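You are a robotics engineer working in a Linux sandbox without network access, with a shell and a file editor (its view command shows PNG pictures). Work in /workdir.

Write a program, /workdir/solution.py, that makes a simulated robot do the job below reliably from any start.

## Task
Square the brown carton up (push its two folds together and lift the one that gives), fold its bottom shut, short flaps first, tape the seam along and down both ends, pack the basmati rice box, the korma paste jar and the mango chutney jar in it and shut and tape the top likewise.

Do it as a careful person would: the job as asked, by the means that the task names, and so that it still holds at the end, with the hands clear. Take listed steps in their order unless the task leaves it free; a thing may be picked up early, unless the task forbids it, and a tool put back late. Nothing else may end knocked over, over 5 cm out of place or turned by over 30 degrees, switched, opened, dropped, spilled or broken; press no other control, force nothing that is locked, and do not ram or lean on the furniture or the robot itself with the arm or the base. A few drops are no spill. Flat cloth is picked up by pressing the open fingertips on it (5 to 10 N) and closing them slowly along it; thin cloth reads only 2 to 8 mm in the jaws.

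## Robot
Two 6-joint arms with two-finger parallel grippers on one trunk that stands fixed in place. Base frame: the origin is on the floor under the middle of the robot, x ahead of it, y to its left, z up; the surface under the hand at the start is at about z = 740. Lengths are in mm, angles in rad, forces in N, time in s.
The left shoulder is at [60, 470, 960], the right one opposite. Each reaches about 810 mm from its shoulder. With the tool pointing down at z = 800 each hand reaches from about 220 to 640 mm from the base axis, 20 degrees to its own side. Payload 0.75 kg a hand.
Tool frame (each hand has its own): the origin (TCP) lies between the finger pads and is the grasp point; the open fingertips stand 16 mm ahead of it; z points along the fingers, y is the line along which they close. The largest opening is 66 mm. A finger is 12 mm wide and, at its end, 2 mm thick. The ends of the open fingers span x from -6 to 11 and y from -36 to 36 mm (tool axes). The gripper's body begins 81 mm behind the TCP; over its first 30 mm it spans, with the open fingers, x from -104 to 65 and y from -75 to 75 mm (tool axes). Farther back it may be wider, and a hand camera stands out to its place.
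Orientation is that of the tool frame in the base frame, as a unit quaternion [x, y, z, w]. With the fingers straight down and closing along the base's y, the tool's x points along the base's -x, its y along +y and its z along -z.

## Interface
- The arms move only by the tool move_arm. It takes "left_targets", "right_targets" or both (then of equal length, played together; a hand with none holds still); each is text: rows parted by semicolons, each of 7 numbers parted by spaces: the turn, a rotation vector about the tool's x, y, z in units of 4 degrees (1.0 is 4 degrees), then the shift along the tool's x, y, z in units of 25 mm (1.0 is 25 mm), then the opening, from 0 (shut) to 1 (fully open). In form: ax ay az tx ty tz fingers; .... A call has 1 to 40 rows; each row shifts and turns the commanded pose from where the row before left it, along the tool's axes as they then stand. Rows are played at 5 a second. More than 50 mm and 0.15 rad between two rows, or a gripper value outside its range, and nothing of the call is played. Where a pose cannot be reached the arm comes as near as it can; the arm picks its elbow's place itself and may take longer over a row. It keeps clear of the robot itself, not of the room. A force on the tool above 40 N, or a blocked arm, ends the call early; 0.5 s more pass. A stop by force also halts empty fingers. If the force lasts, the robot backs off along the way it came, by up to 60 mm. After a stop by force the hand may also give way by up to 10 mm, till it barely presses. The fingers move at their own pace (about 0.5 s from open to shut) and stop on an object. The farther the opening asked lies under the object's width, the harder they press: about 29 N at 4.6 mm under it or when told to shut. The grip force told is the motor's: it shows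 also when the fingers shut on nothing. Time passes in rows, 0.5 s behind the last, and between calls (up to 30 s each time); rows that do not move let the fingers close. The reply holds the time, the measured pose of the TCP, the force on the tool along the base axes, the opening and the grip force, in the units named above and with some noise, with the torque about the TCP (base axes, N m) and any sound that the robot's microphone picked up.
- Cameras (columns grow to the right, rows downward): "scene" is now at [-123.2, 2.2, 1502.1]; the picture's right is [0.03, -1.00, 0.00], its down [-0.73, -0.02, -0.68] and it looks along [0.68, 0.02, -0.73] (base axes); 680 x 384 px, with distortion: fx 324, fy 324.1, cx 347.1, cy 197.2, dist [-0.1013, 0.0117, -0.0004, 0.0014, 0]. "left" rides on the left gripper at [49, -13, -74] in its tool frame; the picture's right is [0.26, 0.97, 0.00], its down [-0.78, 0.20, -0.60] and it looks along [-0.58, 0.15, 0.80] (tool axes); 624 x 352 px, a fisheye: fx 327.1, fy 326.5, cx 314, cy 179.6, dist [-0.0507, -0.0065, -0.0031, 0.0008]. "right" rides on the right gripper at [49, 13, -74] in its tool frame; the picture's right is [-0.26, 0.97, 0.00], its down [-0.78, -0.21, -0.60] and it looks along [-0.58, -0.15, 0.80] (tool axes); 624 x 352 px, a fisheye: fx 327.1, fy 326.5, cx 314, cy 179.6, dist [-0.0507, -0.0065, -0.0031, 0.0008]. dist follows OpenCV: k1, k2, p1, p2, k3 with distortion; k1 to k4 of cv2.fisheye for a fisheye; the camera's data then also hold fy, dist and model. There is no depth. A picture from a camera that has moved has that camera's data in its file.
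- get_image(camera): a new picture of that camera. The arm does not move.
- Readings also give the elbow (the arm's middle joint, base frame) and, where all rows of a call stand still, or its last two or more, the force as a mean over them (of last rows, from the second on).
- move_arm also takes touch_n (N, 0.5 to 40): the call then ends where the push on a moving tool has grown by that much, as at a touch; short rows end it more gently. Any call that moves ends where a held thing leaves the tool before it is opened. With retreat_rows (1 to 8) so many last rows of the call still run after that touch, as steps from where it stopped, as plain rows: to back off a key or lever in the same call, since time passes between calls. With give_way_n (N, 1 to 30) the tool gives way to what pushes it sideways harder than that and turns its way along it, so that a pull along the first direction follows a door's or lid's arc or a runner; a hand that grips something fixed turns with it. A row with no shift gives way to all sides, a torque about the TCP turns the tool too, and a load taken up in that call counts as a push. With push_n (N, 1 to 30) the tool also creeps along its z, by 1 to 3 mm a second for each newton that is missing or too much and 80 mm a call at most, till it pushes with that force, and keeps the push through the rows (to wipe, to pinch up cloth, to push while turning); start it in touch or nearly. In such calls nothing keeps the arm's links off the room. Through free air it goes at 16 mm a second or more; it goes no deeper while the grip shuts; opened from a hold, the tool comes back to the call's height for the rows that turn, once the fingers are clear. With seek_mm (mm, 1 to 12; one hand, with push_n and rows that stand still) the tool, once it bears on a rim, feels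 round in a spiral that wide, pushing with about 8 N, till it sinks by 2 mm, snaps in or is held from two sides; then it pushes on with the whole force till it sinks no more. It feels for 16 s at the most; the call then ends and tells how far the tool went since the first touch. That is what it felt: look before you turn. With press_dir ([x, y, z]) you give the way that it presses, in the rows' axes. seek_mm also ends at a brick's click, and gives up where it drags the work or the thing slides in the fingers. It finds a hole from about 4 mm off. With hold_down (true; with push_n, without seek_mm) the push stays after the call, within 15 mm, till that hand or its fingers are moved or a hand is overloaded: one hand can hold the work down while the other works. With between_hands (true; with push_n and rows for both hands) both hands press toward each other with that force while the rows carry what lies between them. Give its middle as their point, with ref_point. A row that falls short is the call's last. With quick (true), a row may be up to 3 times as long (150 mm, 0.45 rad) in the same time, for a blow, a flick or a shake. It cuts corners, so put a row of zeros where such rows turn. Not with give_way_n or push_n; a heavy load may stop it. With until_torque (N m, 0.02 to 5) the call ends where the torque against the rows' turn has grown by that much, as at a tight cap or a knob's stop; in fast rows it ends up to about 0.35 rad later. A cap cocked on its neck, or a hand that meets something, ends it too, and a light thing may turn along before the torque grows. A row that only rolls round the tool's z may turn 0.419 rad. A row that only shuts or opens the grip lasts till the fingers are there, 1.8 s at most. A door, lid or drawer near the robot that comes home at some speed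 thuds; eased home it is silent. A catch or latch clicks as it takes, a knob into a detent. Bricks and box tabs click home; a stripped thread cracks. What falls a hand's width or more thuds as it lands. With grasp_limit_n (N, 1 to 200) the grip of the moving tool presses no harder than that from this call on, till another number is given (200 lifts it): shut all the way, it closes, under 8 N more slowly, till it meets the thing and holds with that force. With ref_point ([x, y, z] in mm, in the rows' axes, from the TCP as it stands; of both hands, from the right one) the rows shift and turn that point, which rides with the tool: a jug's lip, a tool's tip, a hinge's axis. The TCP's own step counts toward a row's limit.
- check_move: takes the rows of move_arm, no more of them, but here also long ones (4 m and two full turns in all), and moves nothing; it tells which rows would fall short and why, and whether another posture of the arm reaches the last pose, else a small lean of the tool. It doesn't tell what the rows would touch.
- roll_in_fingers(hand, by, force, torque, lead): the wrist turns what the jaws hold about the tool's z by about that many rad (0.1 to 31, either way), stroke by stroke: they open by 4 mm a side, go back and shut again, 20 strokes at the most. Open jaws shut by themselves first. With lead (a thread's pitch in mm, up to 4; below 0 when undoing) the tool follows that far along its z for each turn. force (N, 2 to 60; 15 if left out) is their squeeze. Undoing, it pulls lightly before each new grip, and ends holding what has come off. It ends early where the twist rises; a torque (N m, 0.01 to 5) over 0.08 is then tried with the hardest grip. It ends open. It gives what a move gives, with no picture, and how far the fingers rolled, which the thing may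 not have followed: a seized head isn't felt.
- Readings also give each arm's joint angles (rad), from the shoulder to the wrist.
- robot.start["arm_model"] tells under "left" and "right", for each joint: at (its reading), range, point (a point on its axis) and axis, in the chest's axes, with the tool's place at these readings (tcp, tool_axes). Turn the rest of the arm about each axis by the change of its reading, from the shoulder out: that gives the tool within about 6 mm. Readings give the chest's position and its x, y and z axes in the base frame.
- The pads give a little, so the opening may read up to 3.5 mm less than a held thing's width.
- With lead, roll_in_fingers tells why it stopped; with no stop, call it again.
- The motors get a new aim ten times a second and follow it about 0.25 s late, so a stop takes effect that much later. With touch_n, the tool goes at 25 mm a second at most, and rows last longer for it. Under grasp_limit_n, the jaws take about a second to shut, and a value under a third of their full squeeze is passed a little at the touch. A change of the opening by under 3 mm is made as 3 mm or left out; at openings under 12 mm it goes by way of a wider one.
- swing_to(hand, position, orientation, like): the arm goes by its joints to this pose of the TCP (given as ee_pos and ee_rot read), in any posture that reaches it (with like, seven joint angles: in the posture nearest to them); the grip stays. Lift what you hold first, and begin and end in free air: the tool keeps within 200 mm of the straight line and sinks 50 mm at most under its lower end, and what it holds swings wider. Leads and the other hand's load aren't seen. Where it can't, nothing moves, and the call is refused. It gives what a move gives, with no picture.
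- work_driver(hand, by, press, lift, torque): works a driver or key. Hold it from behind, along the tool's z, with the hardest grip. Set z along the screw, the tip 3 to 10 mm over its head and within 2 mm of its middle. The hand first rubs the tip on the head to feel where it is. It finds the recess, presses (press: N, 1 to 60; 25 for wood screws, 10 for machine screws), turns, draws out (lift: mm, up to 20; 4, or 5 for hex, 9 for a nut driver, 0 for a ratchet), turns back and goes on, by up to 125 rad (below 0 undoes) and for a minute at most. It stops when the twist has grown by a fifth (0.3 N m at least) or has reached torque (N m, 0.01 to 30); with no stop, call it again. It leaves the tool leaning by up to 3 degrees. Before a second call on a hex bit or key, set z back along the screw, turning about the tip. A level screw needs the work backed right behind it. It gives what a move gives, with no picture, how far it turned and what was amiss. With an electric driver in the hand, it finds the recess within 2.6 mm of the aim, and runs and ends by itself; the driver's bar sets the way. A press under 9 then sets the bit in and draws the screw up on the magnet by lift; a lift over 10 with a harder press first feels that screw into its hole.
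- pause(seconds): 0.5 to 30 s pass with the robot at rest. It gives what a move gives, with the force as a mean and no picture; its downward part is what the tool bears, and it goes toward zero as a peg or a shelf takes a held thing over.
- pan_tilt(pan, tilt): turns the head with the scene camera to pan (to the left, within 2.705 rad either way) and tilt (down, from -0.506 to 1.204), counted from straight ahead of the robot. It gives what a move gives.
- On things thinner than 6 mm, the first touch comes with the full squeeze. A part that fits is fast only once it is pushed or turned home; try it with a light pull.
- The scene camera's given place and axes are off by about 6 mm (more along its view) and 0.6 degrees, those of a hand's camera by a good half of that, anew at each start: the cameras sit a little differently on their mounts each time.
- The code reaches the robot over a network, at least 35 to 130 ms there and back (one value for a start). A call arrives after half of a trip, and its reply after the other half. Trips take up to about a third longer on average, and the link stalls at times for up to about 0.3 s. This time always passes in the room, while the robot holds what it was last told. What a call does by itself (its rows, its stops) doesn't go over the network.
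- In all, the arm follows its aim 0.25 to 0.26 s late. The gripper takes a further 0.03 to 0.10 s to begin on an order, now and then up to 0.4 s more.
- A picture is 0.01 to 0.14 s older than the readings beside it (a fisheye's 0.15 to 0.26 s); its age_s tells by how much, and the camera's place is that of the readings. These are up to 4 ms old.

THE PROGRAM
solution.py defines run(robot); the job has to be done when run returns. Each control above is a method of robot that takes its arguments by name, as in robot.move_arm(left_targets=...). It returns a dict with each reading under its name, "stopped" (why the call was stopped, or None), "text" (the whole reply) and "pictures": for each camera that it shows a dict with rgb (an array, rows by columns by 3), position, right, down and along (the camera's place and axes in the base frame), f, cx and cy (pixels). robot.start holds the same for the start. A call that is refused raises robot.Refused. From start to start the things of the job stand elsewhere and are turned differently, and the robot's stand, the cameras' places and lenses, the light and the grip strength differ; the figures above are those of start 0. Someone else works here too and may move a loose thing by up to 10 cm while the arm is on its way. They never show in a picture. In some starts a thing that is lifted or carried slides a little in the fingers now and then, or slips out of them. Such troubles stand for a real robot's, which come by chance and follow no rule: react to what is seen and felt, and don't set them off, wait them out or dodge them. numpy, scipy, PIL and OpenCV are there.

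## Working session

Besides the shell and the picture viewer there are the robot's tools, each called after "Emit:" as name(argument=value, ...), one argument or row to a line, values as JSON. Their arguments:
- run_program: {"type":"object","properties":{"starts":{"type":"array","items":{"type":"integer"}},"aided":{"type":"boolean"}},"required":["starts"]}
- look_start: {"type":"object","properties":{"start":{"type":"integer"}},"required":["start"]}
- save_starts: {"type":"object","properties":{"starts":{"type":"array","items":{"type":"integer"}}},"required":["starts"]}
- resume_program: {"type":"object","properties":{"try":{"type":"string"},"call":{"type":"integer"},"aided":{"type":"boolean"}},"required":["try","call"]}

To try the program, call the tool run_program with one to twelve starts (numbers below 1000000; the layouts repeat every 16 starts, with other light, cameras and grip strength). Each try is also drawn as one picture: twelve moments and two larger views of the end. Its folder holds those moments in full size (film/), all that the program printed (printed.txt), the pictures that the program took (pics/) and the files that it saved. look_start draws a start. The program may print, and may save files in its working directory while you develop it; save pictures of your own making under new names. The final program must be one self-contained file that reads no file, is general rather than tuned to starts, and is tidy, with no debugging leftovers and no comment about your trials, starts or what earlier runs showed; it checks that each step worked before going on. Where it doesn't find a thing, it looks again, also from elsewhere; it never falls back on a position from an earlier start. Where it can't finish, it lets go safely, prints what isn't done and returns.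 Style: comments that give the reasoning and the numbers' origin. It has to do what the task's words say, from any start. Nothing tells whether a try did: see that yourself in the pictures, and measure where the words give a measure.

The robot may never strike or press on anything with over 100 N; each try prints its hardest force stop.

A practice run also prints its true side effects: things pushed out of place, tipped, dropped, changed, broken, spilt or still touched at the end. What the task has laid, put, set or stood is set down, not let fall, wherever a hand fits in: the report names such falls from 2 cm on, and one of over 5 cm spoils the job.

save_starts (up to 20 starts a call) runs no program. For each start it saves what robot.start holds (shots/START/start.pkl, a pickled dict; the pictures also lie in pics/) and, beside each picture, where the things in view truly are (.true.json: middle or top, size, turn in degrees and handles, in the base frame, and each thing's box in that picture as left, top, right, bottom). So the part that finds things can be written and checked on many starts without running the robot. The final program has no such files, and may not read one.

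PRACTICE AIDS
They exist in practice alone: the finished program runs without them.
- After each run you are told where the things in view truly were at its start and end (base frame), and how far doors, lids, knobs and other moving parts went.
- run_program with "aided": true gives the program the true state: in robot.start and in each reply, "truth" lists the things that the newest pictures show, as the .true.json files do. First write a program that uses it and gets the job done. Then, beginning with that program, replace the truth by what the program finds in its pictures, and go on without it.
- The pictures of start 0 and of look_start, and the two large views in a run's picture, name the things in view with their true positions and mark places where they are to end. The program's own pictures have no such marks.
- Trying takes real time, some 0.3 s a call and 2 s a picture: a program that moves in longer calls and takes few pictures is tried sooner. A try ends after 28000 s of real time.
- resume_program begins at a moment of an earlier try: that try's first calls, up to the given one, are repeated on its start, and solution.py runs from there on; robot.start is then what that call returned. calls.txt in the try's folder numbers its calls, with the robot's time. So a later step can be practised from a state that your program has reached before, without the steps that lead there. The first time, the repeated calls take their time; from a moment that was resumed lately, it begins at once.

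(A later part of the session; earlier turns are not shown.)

Emit:
run_program(
  starts=[43,44,50,57,61],
  aided=true,
)

```text
start 43: the program ran to its end; ended at 432 s after 251 calls; force stops 0; side effects: none; picture: runs/145_start43/film.png
truly, at the start (base frame, mm): brown carton middle [362.0, -162.0, 742.0], turned -69.0 degrees; basmati rice box middle [507.0, 96.0, 773.0], turned 36.0 degrees; brown carton inside top [320.0, -178.0, 818.0], turned -69.0 degrees; korma paste jar middle [386.0, 29.0, 773.0], turned -58.0 degrees; mango chutney jar middle [531.0, 242.0, 773.0], turned -148.0 degrees; lid middle [386.0, 29.0, 802.0], turned -58.0 degrees; lid middle [531.0, 242.0, 802.0], turned -148.0 degrees; gold star middle [445.0, 295.0, 777.0], turned -90.0 degrees; brown carton left bottom flap middle [270.0, -159.0, 748.0], turned to 0.0 degrees (shut 90.0, open 0.0); brown carton left wall middle [349.0, -129.0, 748.0], turned to 2.0 degrees (shut 90.0, open 0.0); brown carton front bottom flap middle [279.0, -194.0, 742.0], turned to 0.0 degrees (shut 90.0, open 0.0); wooden bead middle [380.0, 356.0, 752.0], turned 90.0 degrees; brown carton left top flap middle [429.0, -99.0, 748.0], turned to 0.0 degrees (shut 90.0, open 0.0); red candle middle [532.0, 323.0, 773.0], turned 90.0 degrees; wooden bead middle [442.0, 387.0, 752.0], turned 90.0 degrees; brown carton front top flap middle [445.0, -130.0, 742.0], turned to 0.0 degrees (shut 90.0, open 0.0)
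truly, at the end (base frame, mm): 
truly, parts that move: brown carton left bottom flap turns from 90 (shut) to 0 (open) degrees: 0 at the start, 0 to 0 on the way, 0 at the end; brown carton left wall turns from 90 (shut) to 0 (open) degrees: 2 at the start, 2 to 2 on the way, 2 at the end; brown carton front bottom flap turns from 90 (shut) to 0 (open) degrees: 0 at the start, 0 to 0 on the way, 0 at the end; brown carton left top flap turns from 90 (shut) to 0 (open) degrees: 0 at the start, 0 to 0 on the way, 0 at the end; brown carton front top flap turns from 90 (shut) to 0 (open) degrees: 0 at the start, 0 to 0 on the way, 0 at the end; brown carton back bottom flap turns from 90 (shut) to 0 (open) degrees: 0 at the start, 0 to 0 on the way, 0 at the end; brown carton back wall turns from 90 (shut) to 0 (open) degrees: 178 at the start, 178 to 178 on the way, 178 at the end; brown carton back top flap turns from 90 (shut) to 0 (open) degrees: 0 at the start, 0 to 0 on the way, 0 at the end

start 44: the program ran to its end; ended at 350 s after 222 calls; force stops 0; side effects: none; picture: runs/145_start44/film.png
truly, at the start (base frame, mm): brown carton middle [445.0, -205.0, 742.0], turned -90.0 degrees; basmati rice box middle [308.0, 101.0, 773.0], turned 82.0 degrees; brown carton inside top [400.0, -205.0, 818.0], turned -90.0 degrees; korma paste jar middle [505.0, 160.0, 773.0], turned 33.0 degrees; mango chutney jar middle [455.0, 0.0, 773.0], turned -84.0 degrees; brown carton left bottom flap middle [360.0, -170.0, 748.0], turned to 0.0 degrees (shut 90.0, open 0.0); brown carton front bottom flap middle [356.0, -205.0, 742.0], turned to 0.0 degrees (shut 90.0, open 0.0); brown carton left wall middle [445.0, -170.0, 748.0], turned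 to 2.0 degrees (shut 90.0, open 0.0); brown carton back bottom flap middle [356.0, -355.0, 751.0], turned to 0.0 degrees (shut 90.0, open 0.0); lid middle [455.0, 0.0, 802.0], turned -84.0 degrees; brown carton back wall middle [445.0, -355.0, 751.0], turned to 178.0 degrees (shut 90.0, open 0.0); brown carton left top flap middle [530.0, -170.0, 748.0], turned to 0.0 degrees (shut 90.0, open 0.0); brown carton front top flap middle [534.0, -205.0, 742.0], turned to 0.0 degrees (shut 90.0, open 0.0); lid middle [505.0, 160.0, 802.0], turned 33.0 degrees; brown carton back top flap middle [534.0, -355.0, 751.0], turned to 0.0 degrees (shut 90.0, open 0.0); gold star middle [445.0, 245.0, 777.0], turned -90.0 degrees
truly, at the end (base frame, mm): brown carton middle [445.0, -205.0, 742.0], turned -90.0 degrees; basmati rice box middle [295.0, 88.0, 773.0], turned 159.0 degrees; brown carton inside top [400.0, -205.0, 818.0], turned -90.0 degrees; korma paste jar middle [502.0, 173.0, 773.0], turned 70.0 degrees; mango chutney jar middle [446.0, -2.0, 767.0], turned 83.0 degrees; wooden bead middle [380.0, 430.0, 752.0], turned 90.0 degrees; brown carton back bottom flap middle [356.0, -355.0, 751.0], turned to 0.0 degrees (shut 90.0, open 0.0); wooden bead middle [380.0, 368.0, 752.0], turned 90.0 degrees; wooden bead middle [442.0, 399.0, 752.0], turned 90.0 degrees; wooden bead middle [380.0, 306.0, 752.0], turned 90.0 degrees; brown carton back wall middle [445.0, -355.0, 751.0], turned to 178.0 degrees (shut 90.0, open 0.0); wooden bead middle [442.0, 337.0, 752.0], turned 90.0 degrees; red tape gun middle [454.0, -621.0, 769.0], turned 10.0 degrees; red candle middle [532.0, 408.0, 773.0], turned 90.0 degrees; red tree stand middle [485.0, 610.0, 855.0], turned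 -90.0 degrees; white candle middle [532.0, 363.0, 773.0], turned 90.0 degrees
truly, parts that move: brown carton left bottom flap turns from 90 (shut) to 0 (open) degrees: 0 at the start, 0 to 0 on the way, 0 at the end; brown carton front bottom flap turns from 90 (shut) to 0 (open) degrees: 0 at the start, 0 to 0 on the way, 0 at the end; brown carton left wall turns from 90 (shut) to 0 (open) degrees: 2 at the start, 2 to 2 on the way, 2 at the end; brown carton back bottom flap turns from 90 (shut) to 0 (open) degrees: 0 at the start, 0 to 0 on the way, 0 at the end; brown carton back wall turns from 90 (shut) to 0 (open) degrees: 178 at the start, 178 to 178 on the way, 178 at the end; brown carton left top flap turns from 90 (shut) to 0 (open) degrees: 0 at the start, 0 to 0 on the way, 0 at the end; brown carton front top flap turns from 90 (shut) to 0 (open) degrees: 0 at the start, 0 to 0 on the way, 0 at the end; brown carton back top flap turns from 90 (shut) to 0 (open) degrees: 0 at the start, 0 to 0 on the way, 0 at the end

start 50: the program ran to its end; ended at 627 s after 396 calls; force stops 0; side effects: none; picture: runs/145_start50/film.png
truly, at the start (base frame, mm): brown carton middle [401.0, -248.0, 742.0], turned -102.0 degrees; basmati rice box middle [400.0, 42.0, 773.0], turned 103.0 degrees; brown carton inside top [357.0, -239.0, 818.0], turned -102.0 degrees; korma paste jar middle [312.0, 194.0, 773.0], turned 125.0 degrees; mango chutney jar middle [545.0, 93.0, 773.0], turned -130.0 degrees; lid middle [312.0, 194.0, 802.0], turned 125.0 degrees; brown carton left bottom flap middle [325.0, -196.0, 748.0], turned to 0.0 degrees (shut 90.0, open 0.0); brown carton left wall middle [408.0, -214.0, 748.0], turned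 to 2.0 degrees (shut 90.0, open 0.0); brown carton front bottom flap middle [314.0, -229.0, 742.0], turned to 0.0 degrees (shut 90.0, open 0.0); brown carton left top flap middle [491.0, -232.0, 748.0], turned to 0.0 degrees (shut 90.0, open 0.0); brown carton front top flap middle [487.0, -267.0, 742.0], turned to 0.0 degrees (shut 90.0, open 0.0); brown carton back bottom flap middle [282.0, -376.0, 751.0], turned to 0.0 degrees (shut 90.0, open 0.0); brown carton back wall middle [369.0, -395.0, 751.0], turned to 178.0 degrees (shut 90.0, open 0.0); lid middle [545.0, 93.0, 802.0], turned -130.0 degrees; gold star middle [395.0, 245.0, 777.0], turned -90.0 degrees; carton leaflet middle [660.0, -252.0, 873.0], turned -96.0 degrees
truly, at the end (base frame, mm): 
truly, parts that move: brown carton left bottom flap turns from 90 (shut) to 0 (open) degrees: 0 at the start, 0 to 0 on the way, 0 at the end; brown carton left wall turns from 90 (shut) to 0 (open) degrees: 2 at the start, 2 to 2 on the way, 2 at the end; brown carton front bottom flap turns from 90 (shut) to 0 (open) degrees: 0 at the start, 0 to 0 on the way, 0 at the end; brown carton left top flap turns from 90 (shut) to 0 (open) degrees: 0 at the start, 0 to 0 on the way, 0 at the end; brown carton front top flap turns from 90 (shut) to 0 (open) degrees: 0 at the start, 0 to 0 on the way, 0 at the end; brown carton back bottom flap turns from 90 (shut) to 0 (open) degrees: 0 at the start, 0 to 0 on the way, 0 at the end; brown carton back wall turns from 90 (shut) to 0 (open) degrees: 178 at the start, 178 to 178 on the way, 178 at the end; brown carton back top flap turns from 90 (shut) to 0 (open) degrees: 0 at the start, 0 to 0 on the way, 0 at the end

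start 57: the program ran to its end; ended at 567 s after 315 calls; force stops 0; side effects: none; picture: runs/145_start57/film.png
truly, at the start (base frame, mm): basmati rice box middle [588.0, 188.0, 773.0], turned -128.0 degrees; brown carton inside top [424.0, -82.0, 818.0], turned -109.0 degrees; korma paste jar middle [471.0, 199.0, 773.0], turned 116.0 degrees; mango chutney jar middle [387.0, 139.0, 773.0], turned -82.0 degrees; lid middle [387.0, 139.0, 802.0], turned -82.0 degrees; lid middle [471.0, 199.0, 802.0], turned 116.0 degrees; brown carton back bottom flap middle [333.0, -209.0, 751.0], turned to 0.0 degrees (shut 90.0, open 0.0); brown carton front bottom flap middle [382.0, -67.0, 742.0], turned to 0.0 degrees (shut 90.0, open 0.0); brown carton left bottom flap middle [398.0, -35.0, 748.0], turned to 0.0 degrees (shut 90.0, open 0.0); brown carton back wall middle [417.0, -238.0, 751.0], turned to 178.0 degrees (shut 90.0, open 0.0); brown carton left wall middle [478.0, -63.0, 748.0], turned to 2.0 degrees (shut 90.0, open 0.0); gold star middle [445.0, 395.0, 777.0], turned -90.0 degrees; wooden bead middle [380.0, 456.0, 752.0], turned 90.0 degrees; brown carton back top flap middle [501.0, -267.0, 751.0], turned to 0.0 degrees (shut 90.0, open 0.0); brown carton left top flap middle [558.0, -91.0, 748.0], turned to 0.0 degrees (shut 90.0, open 0.0); brown carton front top flap middle [550.0, -126.0, 742.0], turned to 0.0 degrees (shut 90.0, open 0.0)
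truly, at the end (base frame, mm): basmati rice box middle [619.0, 87.0, 763.0], turned -106.0 degrees; brown carton inside top [424.0, -82.0, 818.0], turned -109.0 degrees; korma paste jar middle [488.0, 171.0, 773.0], turned 104.0 degrees; mango chutney jar middle [363.0, 102.0, 773.0], turned 137.0 degrees; wooden bead middle [380.0, 456.0, 752.0], turned 90.0 degrees; wooden bead middle [380.0, 518.0, 752.0], turned 90.0 degrees; red tape gun middle [447.0, -453.0, 769.0], turned 15.0 degrees; gold star middle [445.0, 395.0, 777.0], turned -90.0 degrees; wooden bead middle [380.0, 580.0, 752.0], turned 90.0 degrees; wooden bead middle [442.0, 487.0, 752.0], turned 90.0 degrees; wooden bead middle [442.0, 549.0, 752.0], turned 90.0 degrees; white candle middle [532.0, 468.0, 773.0], turned 90.0 degrees; white candle middle [532.0, 513.0, 773.0], turned 90.0 degrees; red candle middle [532.0, 423.0, 773.0], turned 90.0 degrees; brown carton right wall middle [405.0, -271.0, 744.0], turned to 2.0 degrees (shut 90.0, open 0.0); red candle middle [532.0, 558.0, 773.0], turned 90.0 degrees
truly, parts that move: brown carton back bottom flap turns from 90 (shut) to 0 (open) degrees: 0 at the start, 0 to 0 on the way, 0 at the end; brown carton front bottom flap turns from 90 (shut) to 0 (open) degrees: 0 at the start, 0 to 0 on the way, 0 at the end; brown carton left bottom flap turns from 90 (shut) to 0 (open) degrees: 0 at the start, 0 to 0 on the way, 0 at the end; brown carton back wall turns from 90 (shut) to 0 (open) degrees: 178 at the start, 178 to 178 on the way, 178 at the end; brown carton left wall turns from 90 (shut) to 0 (open) degrees: 2 at the start, 2 to 2 on the way, 2 at the end; brown carton back top flap turns from 90 (shut) to 0 (open) degrees: 0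 at the start, 0 to 0 on the way, 0 at the end; brown carton left top flap turns from 90 (shut) to 0 (open) degrees: 0 at the start, 0 to 0 on the way, 0 at the end; brown carton front top flap turns from 90 (shut) to 0 (open) degrees: 0 at the start, 0 to 0 on the way, 0 at the end

start 61: the program ran to its end; ended at 467 s after 280 calls; force stops 0; side effects: none; picture: runs/145_start61/film.png
truly, at the start (base frame, mm): basmati rice box middle [524.0, 259.0, 773.0], turned -13.0 degrees; brown carton inside top [400.0, -55.0, 818.0], turned -90.0 degrees; korma paste jar middle [334.0, 209.0, 773.0], turned 10.0 degrees; mango chutney jar middle [411.0, 149.0, 773.0], turned 102.0 degrees; brown carton left bottom flap middle [360.0, -20.0, 748.0], turned to 0.0 degrees (shut 90.0, open 0.0); brown carton front bottom flap middle [356.0, -55.0, 742.0], turned to 0.0 degrees (shut 90.0, open 0.0); brown carton left wall middle [445.0, -20.0, 748.0], turned to 2.0 degrees (shut 90.0, open 0.0); lid middle [334.0, 209.0, 802.0], turned 10.0 degrees; brown carton back bottom flap middle [356.0, -205.0, 751.0], turned to 0.0 degrees (shut 90.0, open 0.0); lid middle [411.0, 149.0, 802.0], turned 102.0 degrees; brown carton back wall middle [445.0, -205.0, 751.0], turned to 178.0 degrees (shut 90.0, open 0.0); brown carton left top flap middle [530.0, -20.0, 748.0], turned to 0.0 degrees (shut 90.0, open 0.0); brown carton front top flap middle [534.0, -55.0, 742.0], turned to 0.0 degrees (shut 90.0, open 0.0); brown carton back top flap middle [534.0, -205.0, 751.0], turned to 0.0 degrees (shut 90.0, open 0.0); gold star middle [445.0, 395.0, 777.0], turned -90.0 degrees; carton leaflet middle [732.0, -130.0, 873.0], turned -90.0 degrees
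truly, at the end (base frame, mm): brown carton middle [445.0, -55.0, 742.0], turned -90.0 degrees; basmati rice box middle [505.0, 276.0, 773.0], turned -47.0 degrees; brown carton inside top [400.0, -55.0, 818.0], turned -90.0 degrees; korma paste jar middle [286.0, 192.0, 773.0], turned -20.0 degrees; mango chutney jar middle [429.0, 179.0, 773.0], turned -173.0 degrees; wooden bead middle [380.0, 456.0, 752.0], turned 90.0 degrees; wooden bead middle [380.0, 518.0, 752.0], turned 90.0 degrees; gold star middle [445.0, 395.0, 777.0], turned -90.0 degrees; wooden bead middle [380.0, 580.0, 752.0], turned 90.0 degrees; wooden bead middle [442.0, 487.0, 752.0], turned 90.0 degrees; red tape gun middle [454.0, -471.0, 769.0], turned 10.0 degrees; wooden bead middle [442.0, 549.0, 752.0], turned 90.0 degrees; white candle middle [532.0, 468.0, 773.0], turned 90.0 degrees; white candle middle [532.0, 513.0, 773.0], turned 90.0 degrees; red candle middle [532.0, 423.0, 773.0], turned 90.0 degrees; lid middle [286.0, 192.0, 802.0], turned -20.0 degrees
truly, parts that move: brown carton left bottom flap turns from 90 (shut) to 0 (open) degrees: 0 at the start, 0 to 0 on the way, 0 at the end; brown carton front bottom flap turns from 90 (shut) to 0 (open) degrees: 0 at the start, 0 to 0 on the way, 0 at the end; brown carton left wall turns from 90 (shut) to 0 (open) degrees: 2 at the start, 2 to 2 on the way, 2 at the end; brown carton back bottom flap turns from 90 (shut) to 0 (open) degrees: 0 at the start, 0 to 0 on the way, 0 at the end; brown carton back wall turns from 90 (shut) to 0 (open) degrees: 178 at the start, 178 to 178 on the way, 178 at the end; brown carton left top flap turns from 90 (shut) to 0 (open) degrees: 0 at the start, 0 to 0 on the way, 0 at the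 end; brown carton front top flap turns from 90 (shut) to 0 (open) degrees: 0 at the start, 0 to 0 on the way, 0 at the end; brown carton back top flap turns from 90 (shut) to 0 (open) degrees: 0 at the start, 0 to 0 on the way, 0 at the end
```

```bash
cd /workdir; for d in runs/145*; do echo "$d" | tr '\n' ' '; grep -h "LY \|^!!" $d/log.txt | sed 's/ :: .*//; s/^ *LY //; s/rough //; s/ fine /\//; s/ tilt / t/; s/!! \[[0-9]*\] knocked.*/\n/' | cut -c1-70 | tr '\n' '|' | sed 's/||/\n /g'; echo; done
```

```text
runs/145_start43 !! [50] stopped in row 15 (left hand): the held thing left the tool; t|[61] r 0.40 36/30 t0 
 |[87] k 0.64 9/13 t0 
 |[113] m 1.59 31/5 t90 |[116] m 1.09 5/6 t90 |[127] m 0.57 3/15 t0 
 |[153] r 0.88 50/5 t90 |[156] r 1.16 5/3 t90 |[168] r 0.79 50/6 t90 |[171] r 0.86 6/4 t90 |[182] r 0.47 49/40 t90 
 |[209] k 1.46 2/18 t0 |[212] k 1.35 18/19 t0 |[223] k 0.32 35/5 t0 
 |[249] m 0.29 5/17 t0 |
runs/145_start44 
 [64] r 1.05 56/3 t90 |[67] r 1.29 3/3 t90 |[78] r 0.61 43/120 t0 
 |[104] k 1.30 38/3 t90 |[107] k 1.38 3/3 t90 |[118] k 0.67 20/21 t0 
 |[145] m 0.59 14/5 t90 |!! [156] the mango jar is nowhere to be seen|!! [171] the mango jar is nowhere to be seen
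 |[206] m 1.33 208/219 t90 |[209] m 1.37 219/219 t90 |[220] m 0.37 219/181 t90 |
runs/145_start50 
 [64] r 0.87 59/6 t90 |[67] r 1.35 6/6 t90 |[79] r 0.80 61/6 t90 |[82] r 1.32 6/6 t90 |[94] r 0.50 49/8 t0 
 |[120] k 1.38 29/6 t90 |[123] k 1.33 6/6 t90 |!! [126] an arm fell short of its way|[137] k 0.70 18/13 t0 |[140] k 0.69 13/11 t0 
 |[166] m 1.24 10/7 t90 |[169] m 1.04 7/7 t90 |[181] m 0.49 11/11 t0 
 |[207] r 0.80 69/6 t90 |[210] r 1.36 6/5 t90 |[221] r 0.40 56/37 t90 
 |[247] k 1.59 48/19 t0 |[250] k 1.45 19/20 t0 |!! [253] an arm fell short of its way|[264] k 1.57 55/32 t0 |[267] k 1.56 32/33 t0 |!! [270] an arm fell short of its way|[281] k 0.75 42/28 t0 |[284] k 0.76 28/28 t0 |!! [287] an arm fell short of its way|[298] k 0.73 42/28 t0 |[301] k 0.72 28/28 t0 |!! [304] an arm fell short of its way|[315] k 0.77 42/28 t0 |[318] k 0.71 28/28 t0 |!! [321] an arm fell short of its way|[332] k 0.74 42/28 t0 |[335] k 0.72 28/28 t0 |!! [338] an arm fell short of its way|[349] k 0.78 42/28 t0 |[352] k 0.68 28/28 t0 
 |[380] m 0.72 31/36 t0 |[383] m 1.12 36/36 t0 |[394] m 0.03 29/6 t0 |
runs/145_start57 
 [65] r 1.01 31/4 t90 |[68] r 1.00 4/4 t90 |[80] r 0.91 39/5 t90 |[83] r 1.05 5/4 t90 |[95] r 0.76 39/5 t90 |[98] r 0.93 5/5 t90 |[110] r 0.40 35/3 t180 
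 |[136] k 1.23 26/3 t90 |[139] k 1.47 3/4 t90 |[150] k 0.61 35/17 t0 
 |[176] m 1.49 22/4 t90 |[179] m 1.56 4/3 t90 |[190] m 0.50 22/20 t0 
 |[219] r 0.83 43/5 t90 |[222] r 1.01 5/5 t90 |[233] r 0.51 50/3 t90 
 |[259] k 1.69 26/5 t90 |[262] k 1.59 5/4 t90 |[273] k 0.59 16/18 t0 
 |[299] m 1.60 16/3 t90 |[302] m 1.64 3/3 t90 |[313] m 0.47 22/14 t0 |
runs/145_start61 
 [64] r 1.45 8/3 t90 |[67] r 1.39 3/3 t90 |[78] r 0.36 41/32 t0 
 |[104] k 1.55 9/3 t90 |[107] k 1.55 3/3 t90 |[118] k 0.63 18/13 t0 
 |[144] m 1.31 12/1 t90 |[147] m 1.27 1/1 t90 |[158] m 0.47 27/14 t0 
 |[184] r 1.50 8/4 t90 |[187] r 1.35 4/4 t90 |[198] r 0.42 45/40 t180 
 |[224] k 1.18 8/4 t90 |[227] k 1.13 4/4 t90 |[238] k 0.58 16/14 t0 
 |[264] m 1.52 34/1 t90 |[267] m 1.51 1/1 t90 |[278] m 0.40 4/15 t0 |
```

```bash
cd /workdir && cp -r src bak/src145 && wc -l src/*.py && grep -n "def \|^class " src/e_job.py | head -100
```

```text
   105 src/a_head.py
   286 src/b_arms.py
    43 src/c_model.py
    81 src/d1_camera.py
   109 src/d1_check.py
   267 src/d2_things.py
   143 src/d3_carton.py
   130 src/d4_eyes.py
   977 src/e_job.py
  2141 total
18:def both(make):
22:def on_flap(hand, frame, outward, half, hinge, angle, radius, lean, camera, gap=6, aside=0):
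29:def on_short_flap(hand, frame, stance, angle, radius, lean, push=0, camera=-135, **more):
36:def on_long_flap(hand, frame, stance, angle, radius=60, gap=6, up=0):
43:def pinching(frame, point, pitch, swung=0):
49:class Job:
52:    def __init__(self, robot):
64:    def expect(self, **changes):
67:    def look(self, lost=False):
71:    def look_past_hands(self, **changes):
75:    def calibrate(self):
78:    def confirm(self):
83:    def to_do(self):
88:    def next_step(self):
120:    def work(self):
126:    def go_on(self, lost):
141:    def count(self, name):
146:    def stand_back(self):
173:    def grip_on(name, good):
181:    def pick(self, name):
213:    def put(self, foot, height, over, aside=np.zeros(3)):
219:        def above(step):
233:    def in_carton(self, point):
236:    def right_good(self):
253:    def tip_up(self, edge, way):
258:        def at(ahead, up):
270:    def off_the_work(self, points):
277:    def too_far(self, name):
281:    def in_the_way(self, name):
288:    def parking(self, name, room):
308:    def make_room(self):
317:        def awkward(pose):
332:    def pack(self):
347:    def at_folds(frame, shear=0, push=0, gap=0, up=0, jaws=13):
365:    def land_at_folds(self, frame, hands, **hold):
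375:    def through(self, offsets, *ways, **options):
378:    def drag(self, frame, place, spots):
382:        def on_top(frame, up):
403:    def fetch(self):
411:    def span(self):
415:    def close_in(self, frame, hold):
437:    def open_up(self):
446:        def stage(shear, push=0, **more):
465:    def stand_up(self):
473:        def flap(tilt, up=0):
499:    def pinch_short_flaps(self):
508:        def plain(frame, shear, s, angle=0):
516:        def poses(frame, shear, up=0, flaps=(0, 0)):
517:            def pose(h, s):
534:    def steer(self, poses):
545:    def square(self):
563:    def let_crease_set(self):
567:    def catch_up(self, frame):
579:    def fold_short_bottom(self):
594:        def way(hand, *stages, **more):
597:        def by_outer_finger(*stages):
632:    def fold_long_bottom(self):
647:    def splay(self):
656:            def way(*stages):
666:    def fold_top(self):
670:        def short(hand, *stages, **more):
694:    def take_gun(self, gun):
697:        def grip_on(gun):
719:    def put_gun_back(self):
730:    def tidy_gun(self):
739:    def gun_pose(self, frame, u, w, z, tilt):
745:    def gun_in_reach(self, frame, pose):
748:    def roller_at(self, frame):
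752:    def roll(self, frame, u=0, w=0, z=0, tilt=0, yaw=0, push=0, step=5, rest=0):
763:    def roller_on_end(self, frame, end, push):
776:    def press_on_end(self, frame, end, push):
783:    def roll_on_end(self, frame, end, push, height):
791:    def tape_up_right_end(self, frame, top):
820:    def tape_along_top(self, frame, top, *stops):
827:    def tape_down_left_end(self, frame, top):
846:    def hold_seam(self, top):
853:        def over(frame):
864:    def tape(self):
887:    def note_tape(self):
891:    def taping_step(self):
898:    def take_by_the_ends(self, w, z):
905:        def poses(frame, w, z, gap=-17):
916:        def through(*stages, **options):
923:    def slide_home(self, mm=14, degrees=4):
937:    def tip_over(self):
946:    def set_upright(self):
949:        def pose(frame, w, z, pitch):
971:def run(robot):
```

```bash
cd /workdir && sed -n 1,420p src/e_job.py
```

```text
# ------------------------------------------------------------------------------------------------
# The job
# ------------------------------------------------------------------------------------------------

# Where the carton is worked on. Only near this place and turn do both hands reach all its flaps
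# and the tape gun both its end walls. The table's edge may be as far out as x = 300.
WORK = Frame((358, -50), 58)
LYING_AT = Frame((415, -85), 0)
STANDING_AT = Frame((352, -50), 0)
# What the carton and the left fingers sweep: while it lies, and while it is turned over.
SWEPT = ([LYING_AT.at(u, w, 0) for u in (-300, 135) for w in (-127, 127)] + [LYING_AT.at(240, 0, 0)]
         + [WORK.at(u, w, 0) for u in (-120, 120) for w in (-90, 170)])

MOST_TRIES = 8


def both(make):
    return {hand: make(hand, SIDE[hand]) for hand in HANDS}


def on_flap(hand, frame, outward, half, hinge, angle, radius, lean, camera, gap=6, aside=0):
    """Fingertips gap mm outside a flap that stands at an angle, radius mm from its hinge."""
    tip = (frame.c + outward * (half - radius * sin(angle) + gap * cos(angle))
           + Z * (hinge + radius * cos(angle) + gap * sin(angle)) + aside)
    return fingers_at(hand, tip, outward, lean, camera)


def on_short_flap(hand, frame, stance, angle, radius, lean, push=0, camera=-135, **more):
    """Only turned by 45 degrees does the gripper fit between the long flaps."""
    outward = SIDE[hand] * frame.u
    pose = on_flap(hand, frame, outward, HALF_LONG, HINGE[stance] - SHORT_DROP, angle, radius, lean, camera, **more)
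    return pose.shifted(overreach(hand, pose.p, -push * outward))


def on_long_flap(hand, frame, stance, angle, radius=60, gap=6, up=0):
    s = SIDE[hand]
    tip = frame.at(s * 18, s * (HALF_SHORT - radius * sin(angle) + gap * cos(angle)),
                   HINGE[stance] + radius * cos(angle) + gap * sin(angle) + up)
    return fingers_at(hand, tip, s * unit(WORK.u + 0.8 * WORK.w), 30, 180)


def pinching(frame, point, pitch, swung=0):
    """Jaws that close on a flap whose hinge runs along u, the fingers pitched down from w."""
    fingers = frame.w * cos(pitch) - Z * sin(pitch)
    return Pose(point, tool_axes(fingers, np.cross(frame.u, fingers)) @ turn(Y, swung))


class Job:
    """Chooses each step from what the eyes see, so a step that has failed comes up again by itself."""

    def __init__(self, robot):
        self.arms = Arms(robot)
        self.eyes = Eyes(self.arms)
        self.carton = self.expected = Carton(LYING, Frame((420, -150), 0), 2, (0,) * 8)
        self.goods, self.parked, self.packed, self.taped = {}, {}, [], []
        self.handled, self.astray = None, {}       # the good that the left hand is at; where it lost others
        self.lying_at = LYING_AT
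        self.good_rest = self.gun_rest = None      # where the thing in a hand goes back to
        self.gun_home, self.gun_moved = None, False
        self.roller = ROLLER
        self.tries = Counter()

    def expect(self, **changes):
        self.expected = self.expected._replace(**changes)

    def look(self, lost=False):
        self.carton = self.expected = self.eyes.carton(self.expected, self.carton, lost)
        return self.carton.frame

    def look_past_hands(self, **changes):
        self.carton = self.expected = self.eyes.carton_by_hands(self.carton._replace(**changes))
        return self.carton.frame

    def calibrate(self):
        self.eyes.calibrate(self.carton)

    def confirm(self):
        """Just before the hands touch: nobody has moved the carton since their ways were planned."""
        if not self.eyes.carton_by_hands(self.carton, 110).frame.near(self.carton.frame, 14, 6):
            raise Setback("the carton has been moved")

    def to_do(self):
        jobs = [("tape the bottom", BOTTOM_UP in self.taped), *((f"pack the {name}", name in self.packed) for name in GOODS),
                ("tape the top", UPRIGHT in self.taped), ("put the tape gun back", not self.gun_moved)]
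        return [job for job, done in jobs if not done]

    def next_step(self):
        carton = self.carton
        bottom, top = carton.flaps[:4], carton.flaps[4:]
        if not self.arms.offsets["left"].any() and self.tries["calibrate"] < 2:
            return self.calibrate
        if self.gun_moved:
            return self.tidy_gun
        if self.astray:
            return self.right_good
        if carton.stance == LYING:
            if carton.shear > 17:
                return self.stand_up
            self.goods = self.eyes.goods(GOODS, self.goods)
            if any(map(self.in_the_way, GOODS)):
                return self.make_room
            # The right hand needs 395 mm between the front wall's middle and the tape gun.
            self.lying_at = Frame((LYING_AT.c[0], max(LYING_AT.c[1], self.eyes.gun().c[1] + 395)), 0)
            return self.open_up if carton.frame.near(self.lying_at, 22, 7) else self.fetch
        if BOTTOM_UP not in self.taped:
            jammed = max(bottom[2:]) < 25 and self.tries["fold_long_bottom"] >= self.tries["fold_short_bottom"]
            if min(bottom[:2]) < 55 or jammed:
                return self.fold_short_bottom
            return self.fold_long_bottom if min(bottom[2:]) < 25 else self.taping_step()
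        if carton.stance != UPRIGHT:
            return self.tip_over if carton.stance == BOTTOM_UP else self.set_upright
        if not self.packed and max(top) > -14 and self.tries["splay"] < 2:
            return self.splay
        self.goods = self.eyes.goods([name for name in GOODS if name not in self.packed], self.goods)
        if self.goods:
            return self.make_room if any(map(self.in_the_way, self.goods)) else self.pack
        return self.fold_top if min(top[2:]) < 22 else self.taping_step()

    def work(self):
        self.arms.call("pan_tilt", pan=-0.04, tilt=0.88)
        for hand in HANDS:
            self.arms.put_at(hand, HOME[hand])
        self.go_on(lost=True)

    def go_on(self, lost):
        while self.to_do():
            name = "look"
            try:
                self.look(lost)
                step = self.next_step()
                name, lost = step.__name__, False
                self.count(name)
                step()
            except Setback as setback:
                print(f"{name}: {setback}")
                self.count("setback")
                self.stand_back()
                lost = True

    def count(self, name):
        self.tries[name] += 1
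        if self.tries[name] > MOST_TRIES * (2 if name == "setback" else 1):
            raise GiveUp(f"too many tries at {name.replace('_', ' ')}")

    def stand_back(self):
        """Puts back what the hands carry, lets go of the carton and takes the arms home."""
        arms = self.arms
        with suppress(Setback):
            if self.gun_rest and arms.holds("right"):
                # Drawn straight up, the gun pulls any tape that it has laid across its blade.
                arms.glide({"right": arms.raised("right", TABLE + 400)}, step=12)
                self.put_gun_back()
        with suppress(Setback):
            if self.good_rest and arms.holds("left"):
                self.put(*self.good_rest, TABLE + 280)
        if self.handled:
            self.astray[self.handled] = level(arms.measured("left").p)
        self.handled = self.good_rest = self.gun_rest = None
        for hand in HANDS:
            with suppress(Setback):
                if arms.holds(hand):
                    arms.let_go({hand: min(1, (arms.width(hand) + 18) / OPENING)})
            with suppress(Setback):
                arms.glide({hand: arms.raised(hand, TABLE + 300)}, step=14)
        for hand in HANDS:
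            with suppress(Setback):
                arms.put_at(hand, HOME[hand])

    # --- goods ---------------------------------------------------------------------------------

    @staticmethod
    def grip_on(name, good):
        p = vec(good.p[0], good.p[1], TABLE + 57)
        if name == RICE:
            pose = either_way("left", Pose(p, tool_axes(-Z, heading(good.yaw + 90))), 0)
        else:
            pose = Pose(p, tool_axes(-Z, np.cross(Z, p - SHOULDER["left"])))
        return pose

    def pick(self, name):
        """Takes a good from above; gives how the hand leans on it and how high above its foot the hand holds it."""
        arms, good = self.arms, self.goods[name]
        self.handled, plain = name, self.grip_on(name, good)
        # Leaned about its fingertips, the hand keeps both of them as far from the top's edges as before.
        grip = within_reach("left", plain, pivot=TIP * Z)
        arms.swing({"left": within_reach("left", grip.shifted(190 * Z)).gripping(1)})
        for _ in range(3):
            hover = grip.shifted(Z * (48 + abs(grip.axes[2, 1]) * OPENING / 2))
            arms.glide({"left": hover}, step=20, rest=1)
            arms.settle({"left": hover.p})
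            # The hand's camera errs as the hand's readings do, so what it sees is right for the hand.
            guess, good = good, self.eyes.good_under_hand(name, good)
            plain = plain.turned(Z, good.yaw - guess.yaw if name == RICE else 0).shifted(level(good.p - guess.p))
            grip = within_reach("left", plain.shifted(np.clip(good.p[2], -8, 8) * Z), pivot=TIP * Z)
            if norm(level(good.p - guess.p)) < 20:
                break
        miss = grip.p - arms.measured("left").p
        arms.glide({"left": Pose(arms.aim["left"].p + level(miss), grip.axes)}, step=8)
        for share in (0.7, 0.3):
            arms.shift({"left": share * miss[2] * Z}, step=8, rest=1)
            # In free air the hand hangs below its aim.
            if arms.measured("left").p[2] > arms.aim["left"].p[2] + 6:
                raise Setback(f"a finger stands on the {name}")
        arms.settle({"left": grip.p}, weights=(1, 1, 1))
        arms.grip({"left": 0})
        if not 36 < arms.width("left") < 58:
            raise Setback(f"the {name} is not in the jaws")
        held = arms.measured("left").p
        self.good_rest = Pose(level(held) + TABLE * Z, grip.axes), held[2] - TABLE
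        return plain.axes.T @ grip.axes, held[2] - TABLE

    def put(self, foot, height, over, aside=np.zeros(3)):
        """Carries the good at the height over, lowers it so far aside of its place, slides it there and sets it down."""
        arms = self.arms
        arms.glide({"left": arms.raised("left", over)}, step=15)
        arms.swing({"left": within_reach("left", foot.shifted(aside + Z * (over - foot.p[2])))}, step=25, spin=6)

        def above(step):
            return within_reach("left", foot.shifted(step + height * Z), limit=FULL_STRETCH - 8)

        hover = above(aside + 75 * Z)
        arms.glide({"left": hover}, step=12, rest=1)
        arms.settle({"left": hover.p})
        low = arms.aim["left"].p - hover.p + 30 * Z
        arms.glide({"left": [above(low + aside), above(low)]}, step=8, rest=1)
        arms.set_down({"left": foot.p[2] + height})
        self.good_rest = None
        arms.let_go({"left": (arms.width("left") + 11) / OPENING})
        arms.glide({"left": arms.raised("left", over)}, step=12)
        self.handled = None

    def in_carton(self, point):
        return self.carton.stance == UPRIGHT and (abs(self.carton.frame.local(point)[:2]) < (HALF_LONG, HALF_SHORT)).all()

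    def right_good(self):
        """A good that has slipped or was missed may lie on its side. It stays astray till it is no longer seen lying."""
        name = next(iter(self.astray))
        place = self.eyes.strayed_to(name, self.astray.pop(name))
        if self.in_carton(place):
            return self.packed.append(name)
        room = self.eyes.room(name, {**self.goods, name: self.goods[name]._replace(p=place)})
        self.handled = name
        good = self.eyes.lying(name, place)
        if good:
            ways = [heading(good.yaw + spin) for spin in ((90, -90) if name == RICE else (180,))]
            way = max(ways, key=lambda option: room(good.p + 85 * option[None])[0])
            self.tip_up(good.p + LYING_HALF * way + Z * (TABLE if name == RICE else TABLE + 3), way)
            self.astray[name] = good.p
        self.arms.put_at("left", HOME["left"])
        self.handled = None

    def tip_up(self, edge, way):
        """Two fingertips, astride a jar, press 10 mm from the top's edge and draw it on an arc round the lower one."""
        arms, across = self.arms, np.cross(Z, way)
        plain = either_way("left", Pose(edge + (46 + TIP) * Z, tool_axes(-Z, across), 28 / OPENING), 0)

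        def at(ahead, up):
            return within_reach("left", plain.turned(across, 20, TIP * Z).shifted(ahead * way + up * Z), pivot=TIP * Z)

        hover = at(-10, 26)
        arms.swing({"left": at(-10, 110)})
        arms.glide({"left": hover}, step=15, rest=1)
        arms.settle({"left": hover.p})
        lead = arms.aim["left"].p - hover.p
        stages = (-10, -4), (-10, -4), (8, -4), (20, -10), (30, -20), (40, -27), (58, -16)
        arms.glide({"left": [at(*stage).shifted(lead) for stage in stages]}, step=5, rest=1)
        arms.glide({"left": arms.raised("left", TABLE + 200)}, step=12)

    def off_the_work(self, points):
        """How far each point lies outside what the work sweeps, the flat carton's present place included."""
        corners = SWEPT + [self.carton.frame.at(u, w, 0) for u, w in ((135, -127), (235, 0), (135, 127))
                           if self.carton.stance == LYING]
        hull = cv2.convexHull(np.float32(corners)[:, :2].copy())
        return np.array([-cv2.pointPolygonTest(hull, (p[0], p[1]), True) for p in points])

    def too_far(self, name):
        """Only with the hand leaned can the arm reach it, and so it couldn't be put into the carton."""
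        return stretch("left", self.grip_on(name, self.goods[name])) > STRETCH

    def in_the_way(self, name):
        good = self.goods[name]
        if name in self.parked and norm(good.p - self.parked[name].p) < 25:
            return False
        return self.too_far(name) or (self.carton.stance == LYING and
                                      self.off_the_work(discs(name, good.p, good.yaw)).min() < JAR_RADIUS + 22)

    def parking(self, name, room):
        """The roomiest spot near the work, and outside it, where the hand can take the thing from straight above."""
        x, y = np.mgrid[260:620:8, 100:520:8]
        spots = np.stack([x.ravel(), y.ravel(), 0 * x.ravel()], 1).astype(float)
        reach = np.linalg.norm(spots - level(SHOULDER["left"]), axis=1)
        spots = spots[(reach > 235) & (reach < 550)]
        best = None
        for yaw in (90, 135, 0) if name == RICE else (0,):
            outside = np.min([self.off_the_work(disc) for disc in discs(name, spots, yaw)], 0) - JAR_RADIUS
            free = np.min([room(disc) for disc in discs(name, spots, yaw)], 0) - JAR_RADIUS
            cost = outside + 10 * np.maximum(0, 30 - free) + 40 * np.maximum(0, 36 - outside) + 1e5 * (free < 10)
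            if name in self.parked:
                # It did not get or stay there, so another spot is better.
                cost += 300 * (np.linalg.norm(spots - self.parked[name].p, axis=1) < 40)
            if best is None or cost.min() < best[0]:
                best = cost.min(), Good(spots[cost.argmin()], yaw)
        if best[0] >= 1e4:
            raise Setback(f"there is no room to put the {name} aside")
        return best[1]

    def make_room(self):
        name = min(filter(self.in_the_way, self.goods), key=lambda n: norm(self.goods[n].p - SHOULDER["left"]))
        spot = self.parking(name, self.eyes.room(name, self.goods))
        lean, height = self.pick(name)
        # A leaned grip must keep its lean; turn it so that the wrist stays bent, off its singular straight.
        plain = self.grip_on(name, spot)
        options = [Pose(plain.p, turn(Z, spin) @ plain.axes @ lean)
                   for spin in ((0, 180) if name == RICE else (0, 60, -60, 120, -120))]

        def awkward(pose):
            q = joints_for("left", pose)
            if q is None or (pose.p - 104 * pose.axes[:, 0])[0] < 200:
                return 1e3
            return abs(q[5]) / 10 + max(0, abs(q[5]) - 160) * 10 + max(0, 25 - q[4]) * 2

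        self.parked[name] = spot
        self.put(Pose(spot.p + TABLE * Z, min(options, key=awkward).axes), height, TABLE + 175)
        self.goods[name] = spot
        self.arms.put_at("left", HOME["left"])

    # Each good's place (u, w), and where it is lowered, well clear of the others. The third of the
    # carton at the right end stays empty, for the right flap is creased through it.
    PLACES = {RICE: ((50, 0), (50, 0)), KORMA: ((12, -35), (-20, -20)), MANGO: ((12, 35), (-40, 24))}

    def pack(self):
        name, frame = next(iter(self.goods)), self.carton.frame
        if not self.in_carton(self.goods[name].p):
            _, height = self.pick(name)
            (u, w), entry = self.PLACES[name]
            # The gripper's long side points to the carton's middle.
            grip = Pose(frame.at(u, w, TABLE + 2 * CARD + height), tool_axes(-Z, frame.u * np.sign(w or 1)))
            foot = (either_way("left", grip, 0) if name == RICE else grip).shifted(-height * Z)
            self.put(foot, height, TABLE + 275, frame.at(*entry, 0) - level(foot.p))
            self.arms.put_at("left", HOME["left"])
        self.packed.append(name)

    # --- squaring up ---------------------------------------------------------------------------

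    @staticmethod
    def at_folds(frame, shear=0, push=0, gap=0, up=0, jaws=13):
        """Fingertips at the lying carton's folds, pushing them together with so many N.

        Each hand stands on the table with one corner of its fingertips, and is leaned so that the
        opposite corner is as high as the crease: 3.5 mm at the left fold, 8.7 mm at the right one.
        The right jaws are turned by 45 degrees, for a tip's edge would wedge itself into the crease.
        The left hand leans farther as the left wall rises toward it.
        """
        corner = (jaws / 2 + 8) * cos(45) * (frame.u * cos(25) + Z * sin(25))
        fold = {"left": frame.at(112 + gap, 0, TABLE + 1 + up),
                "right": frame.at(-110 - 152 * cos(shear) - gap, 0, TABLE + 152 * sin(shear) + up)
                + 2 * corner[2] * Z - corner}
        line = unit(fold["left"] - fold["right"])
        hold = {"left": (frame.u, np.interp(shear, (55, 85), (37, 47)), 90), "right": (-frame.u, 25, -45, jaws / OPENING)}
        share = {"left": -0.65, "right": 1}
        return lambda hand: fingers_at(
            hand, fold[hand] + overreach(hand, fold[hand], share[hand] * push * line), *hold[hand])

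    def land_at_folds(self, frame, hands, **hold):
        """Feels for the table beside the folds; gives what to add to each hand's poses to be level with it."""
        arms = self.arms
        hover, beside = (self.at_folds(frame, gap=15, up=up, **hold) for up in (30, 0))
        arms.come({h: hover(h) for h in hands}, TABLE + 160)
        arms.settle({h: hover(h).p for h in hands})
        self.confirm()
        arms.set_down({h: beside(h).p[2] + 2 for h in hands})
        return {h: Z * (arms.measured(h).p[2] - beside(h).p[2]) for h in hands}

    def through(self, offsets, *ways, **options):
        self.arms.glide({h: [way(h).shifted(offset) for way in ways] for h, offset in offsets.items()}, **options)

    def drag(self, frame, place, spots):
        """Slides the flat carton by fingertips pressed on it, at so many mm along it for each hand."""
        arms = self.arms

        def on_top(frame, up):
            tips = {h: frame.at(u, 0, TABLE + 11 + up) for h, u in spots.items()}
            return {h: fingers_at(h, tip, unit(level(SHOULDER[h] - tip)), 8, -90 * SIDE[h], grip=0.5)
                    for h, tip in tips.items()}

        hover = on_top(frame, 25)
        arms.come(hover, TABLE + 160)
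        arms.settle({h: pose.p for h, pose in hover.items()})
        self.confirm()
        self.expect(frame=place)
        arms.set_down({h: pose.p[2] for h, pose in on_top(frame, 0).items()})
        sunk = {h: Z * (arms.aim[h].p[2] - pose.p[2]) for h, pose in on_top(frame, 0).items()}
        # The arms trail their aim by some 12 mm under this drag, and the fingertips slip by a third of a turn.
        beyond = Frame(place.c + (place.c - frame.c) * 12 / max(12, norm(place.c - frame.c)),
                       place.psi + (place.psi - frame.psi) / 2)
        stages = [Frame(frame.c + (beyond.c - frame.c) * t, frame.psi + (beyond.psi - frame.psi) * t)
                  for t in np.linspace(0, 1, 5)] + [Frame(place.c, beyond.psi)]
        arms.glide({h: [on_top(stage, 0)[h].shifted(sunk[h]) for stage in stages] for h in spots},
                   step=5, spin=2, rest=1, push_n=3)
        arms.leave(list(spots), TABLE + 160)

    def fetch(self):
        """Brings the flat carton to where both hands work well; with one hand while the left cannot reach it."""
        frame = self.carton.frame
        if norm(level(frame.at(70, 0, 0) - SHOULDER["left"])) < 640:
            self.drag(frame, self.lying_at, {"left": 75, "right": -135})
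        else:
            self.drag(frame, Frame(self.lying_at.at(12, -10, 0), frame.psi), {"right": -75})

    def span(self):
        left, right = (pose.p + TIP * pose.axes[:, 2] for pose in map(self.arms.measured, HANDS))
        return norm(left - right)

    def close_in(self, frame, hold):
        """The left tip stays on the table, and the right one slides the carton up to it.

        A fingertip pushed along the table can dig in, so its aim never leads by more than 10 N, and rises if it sticks.
        """
        arms = self.arms
```

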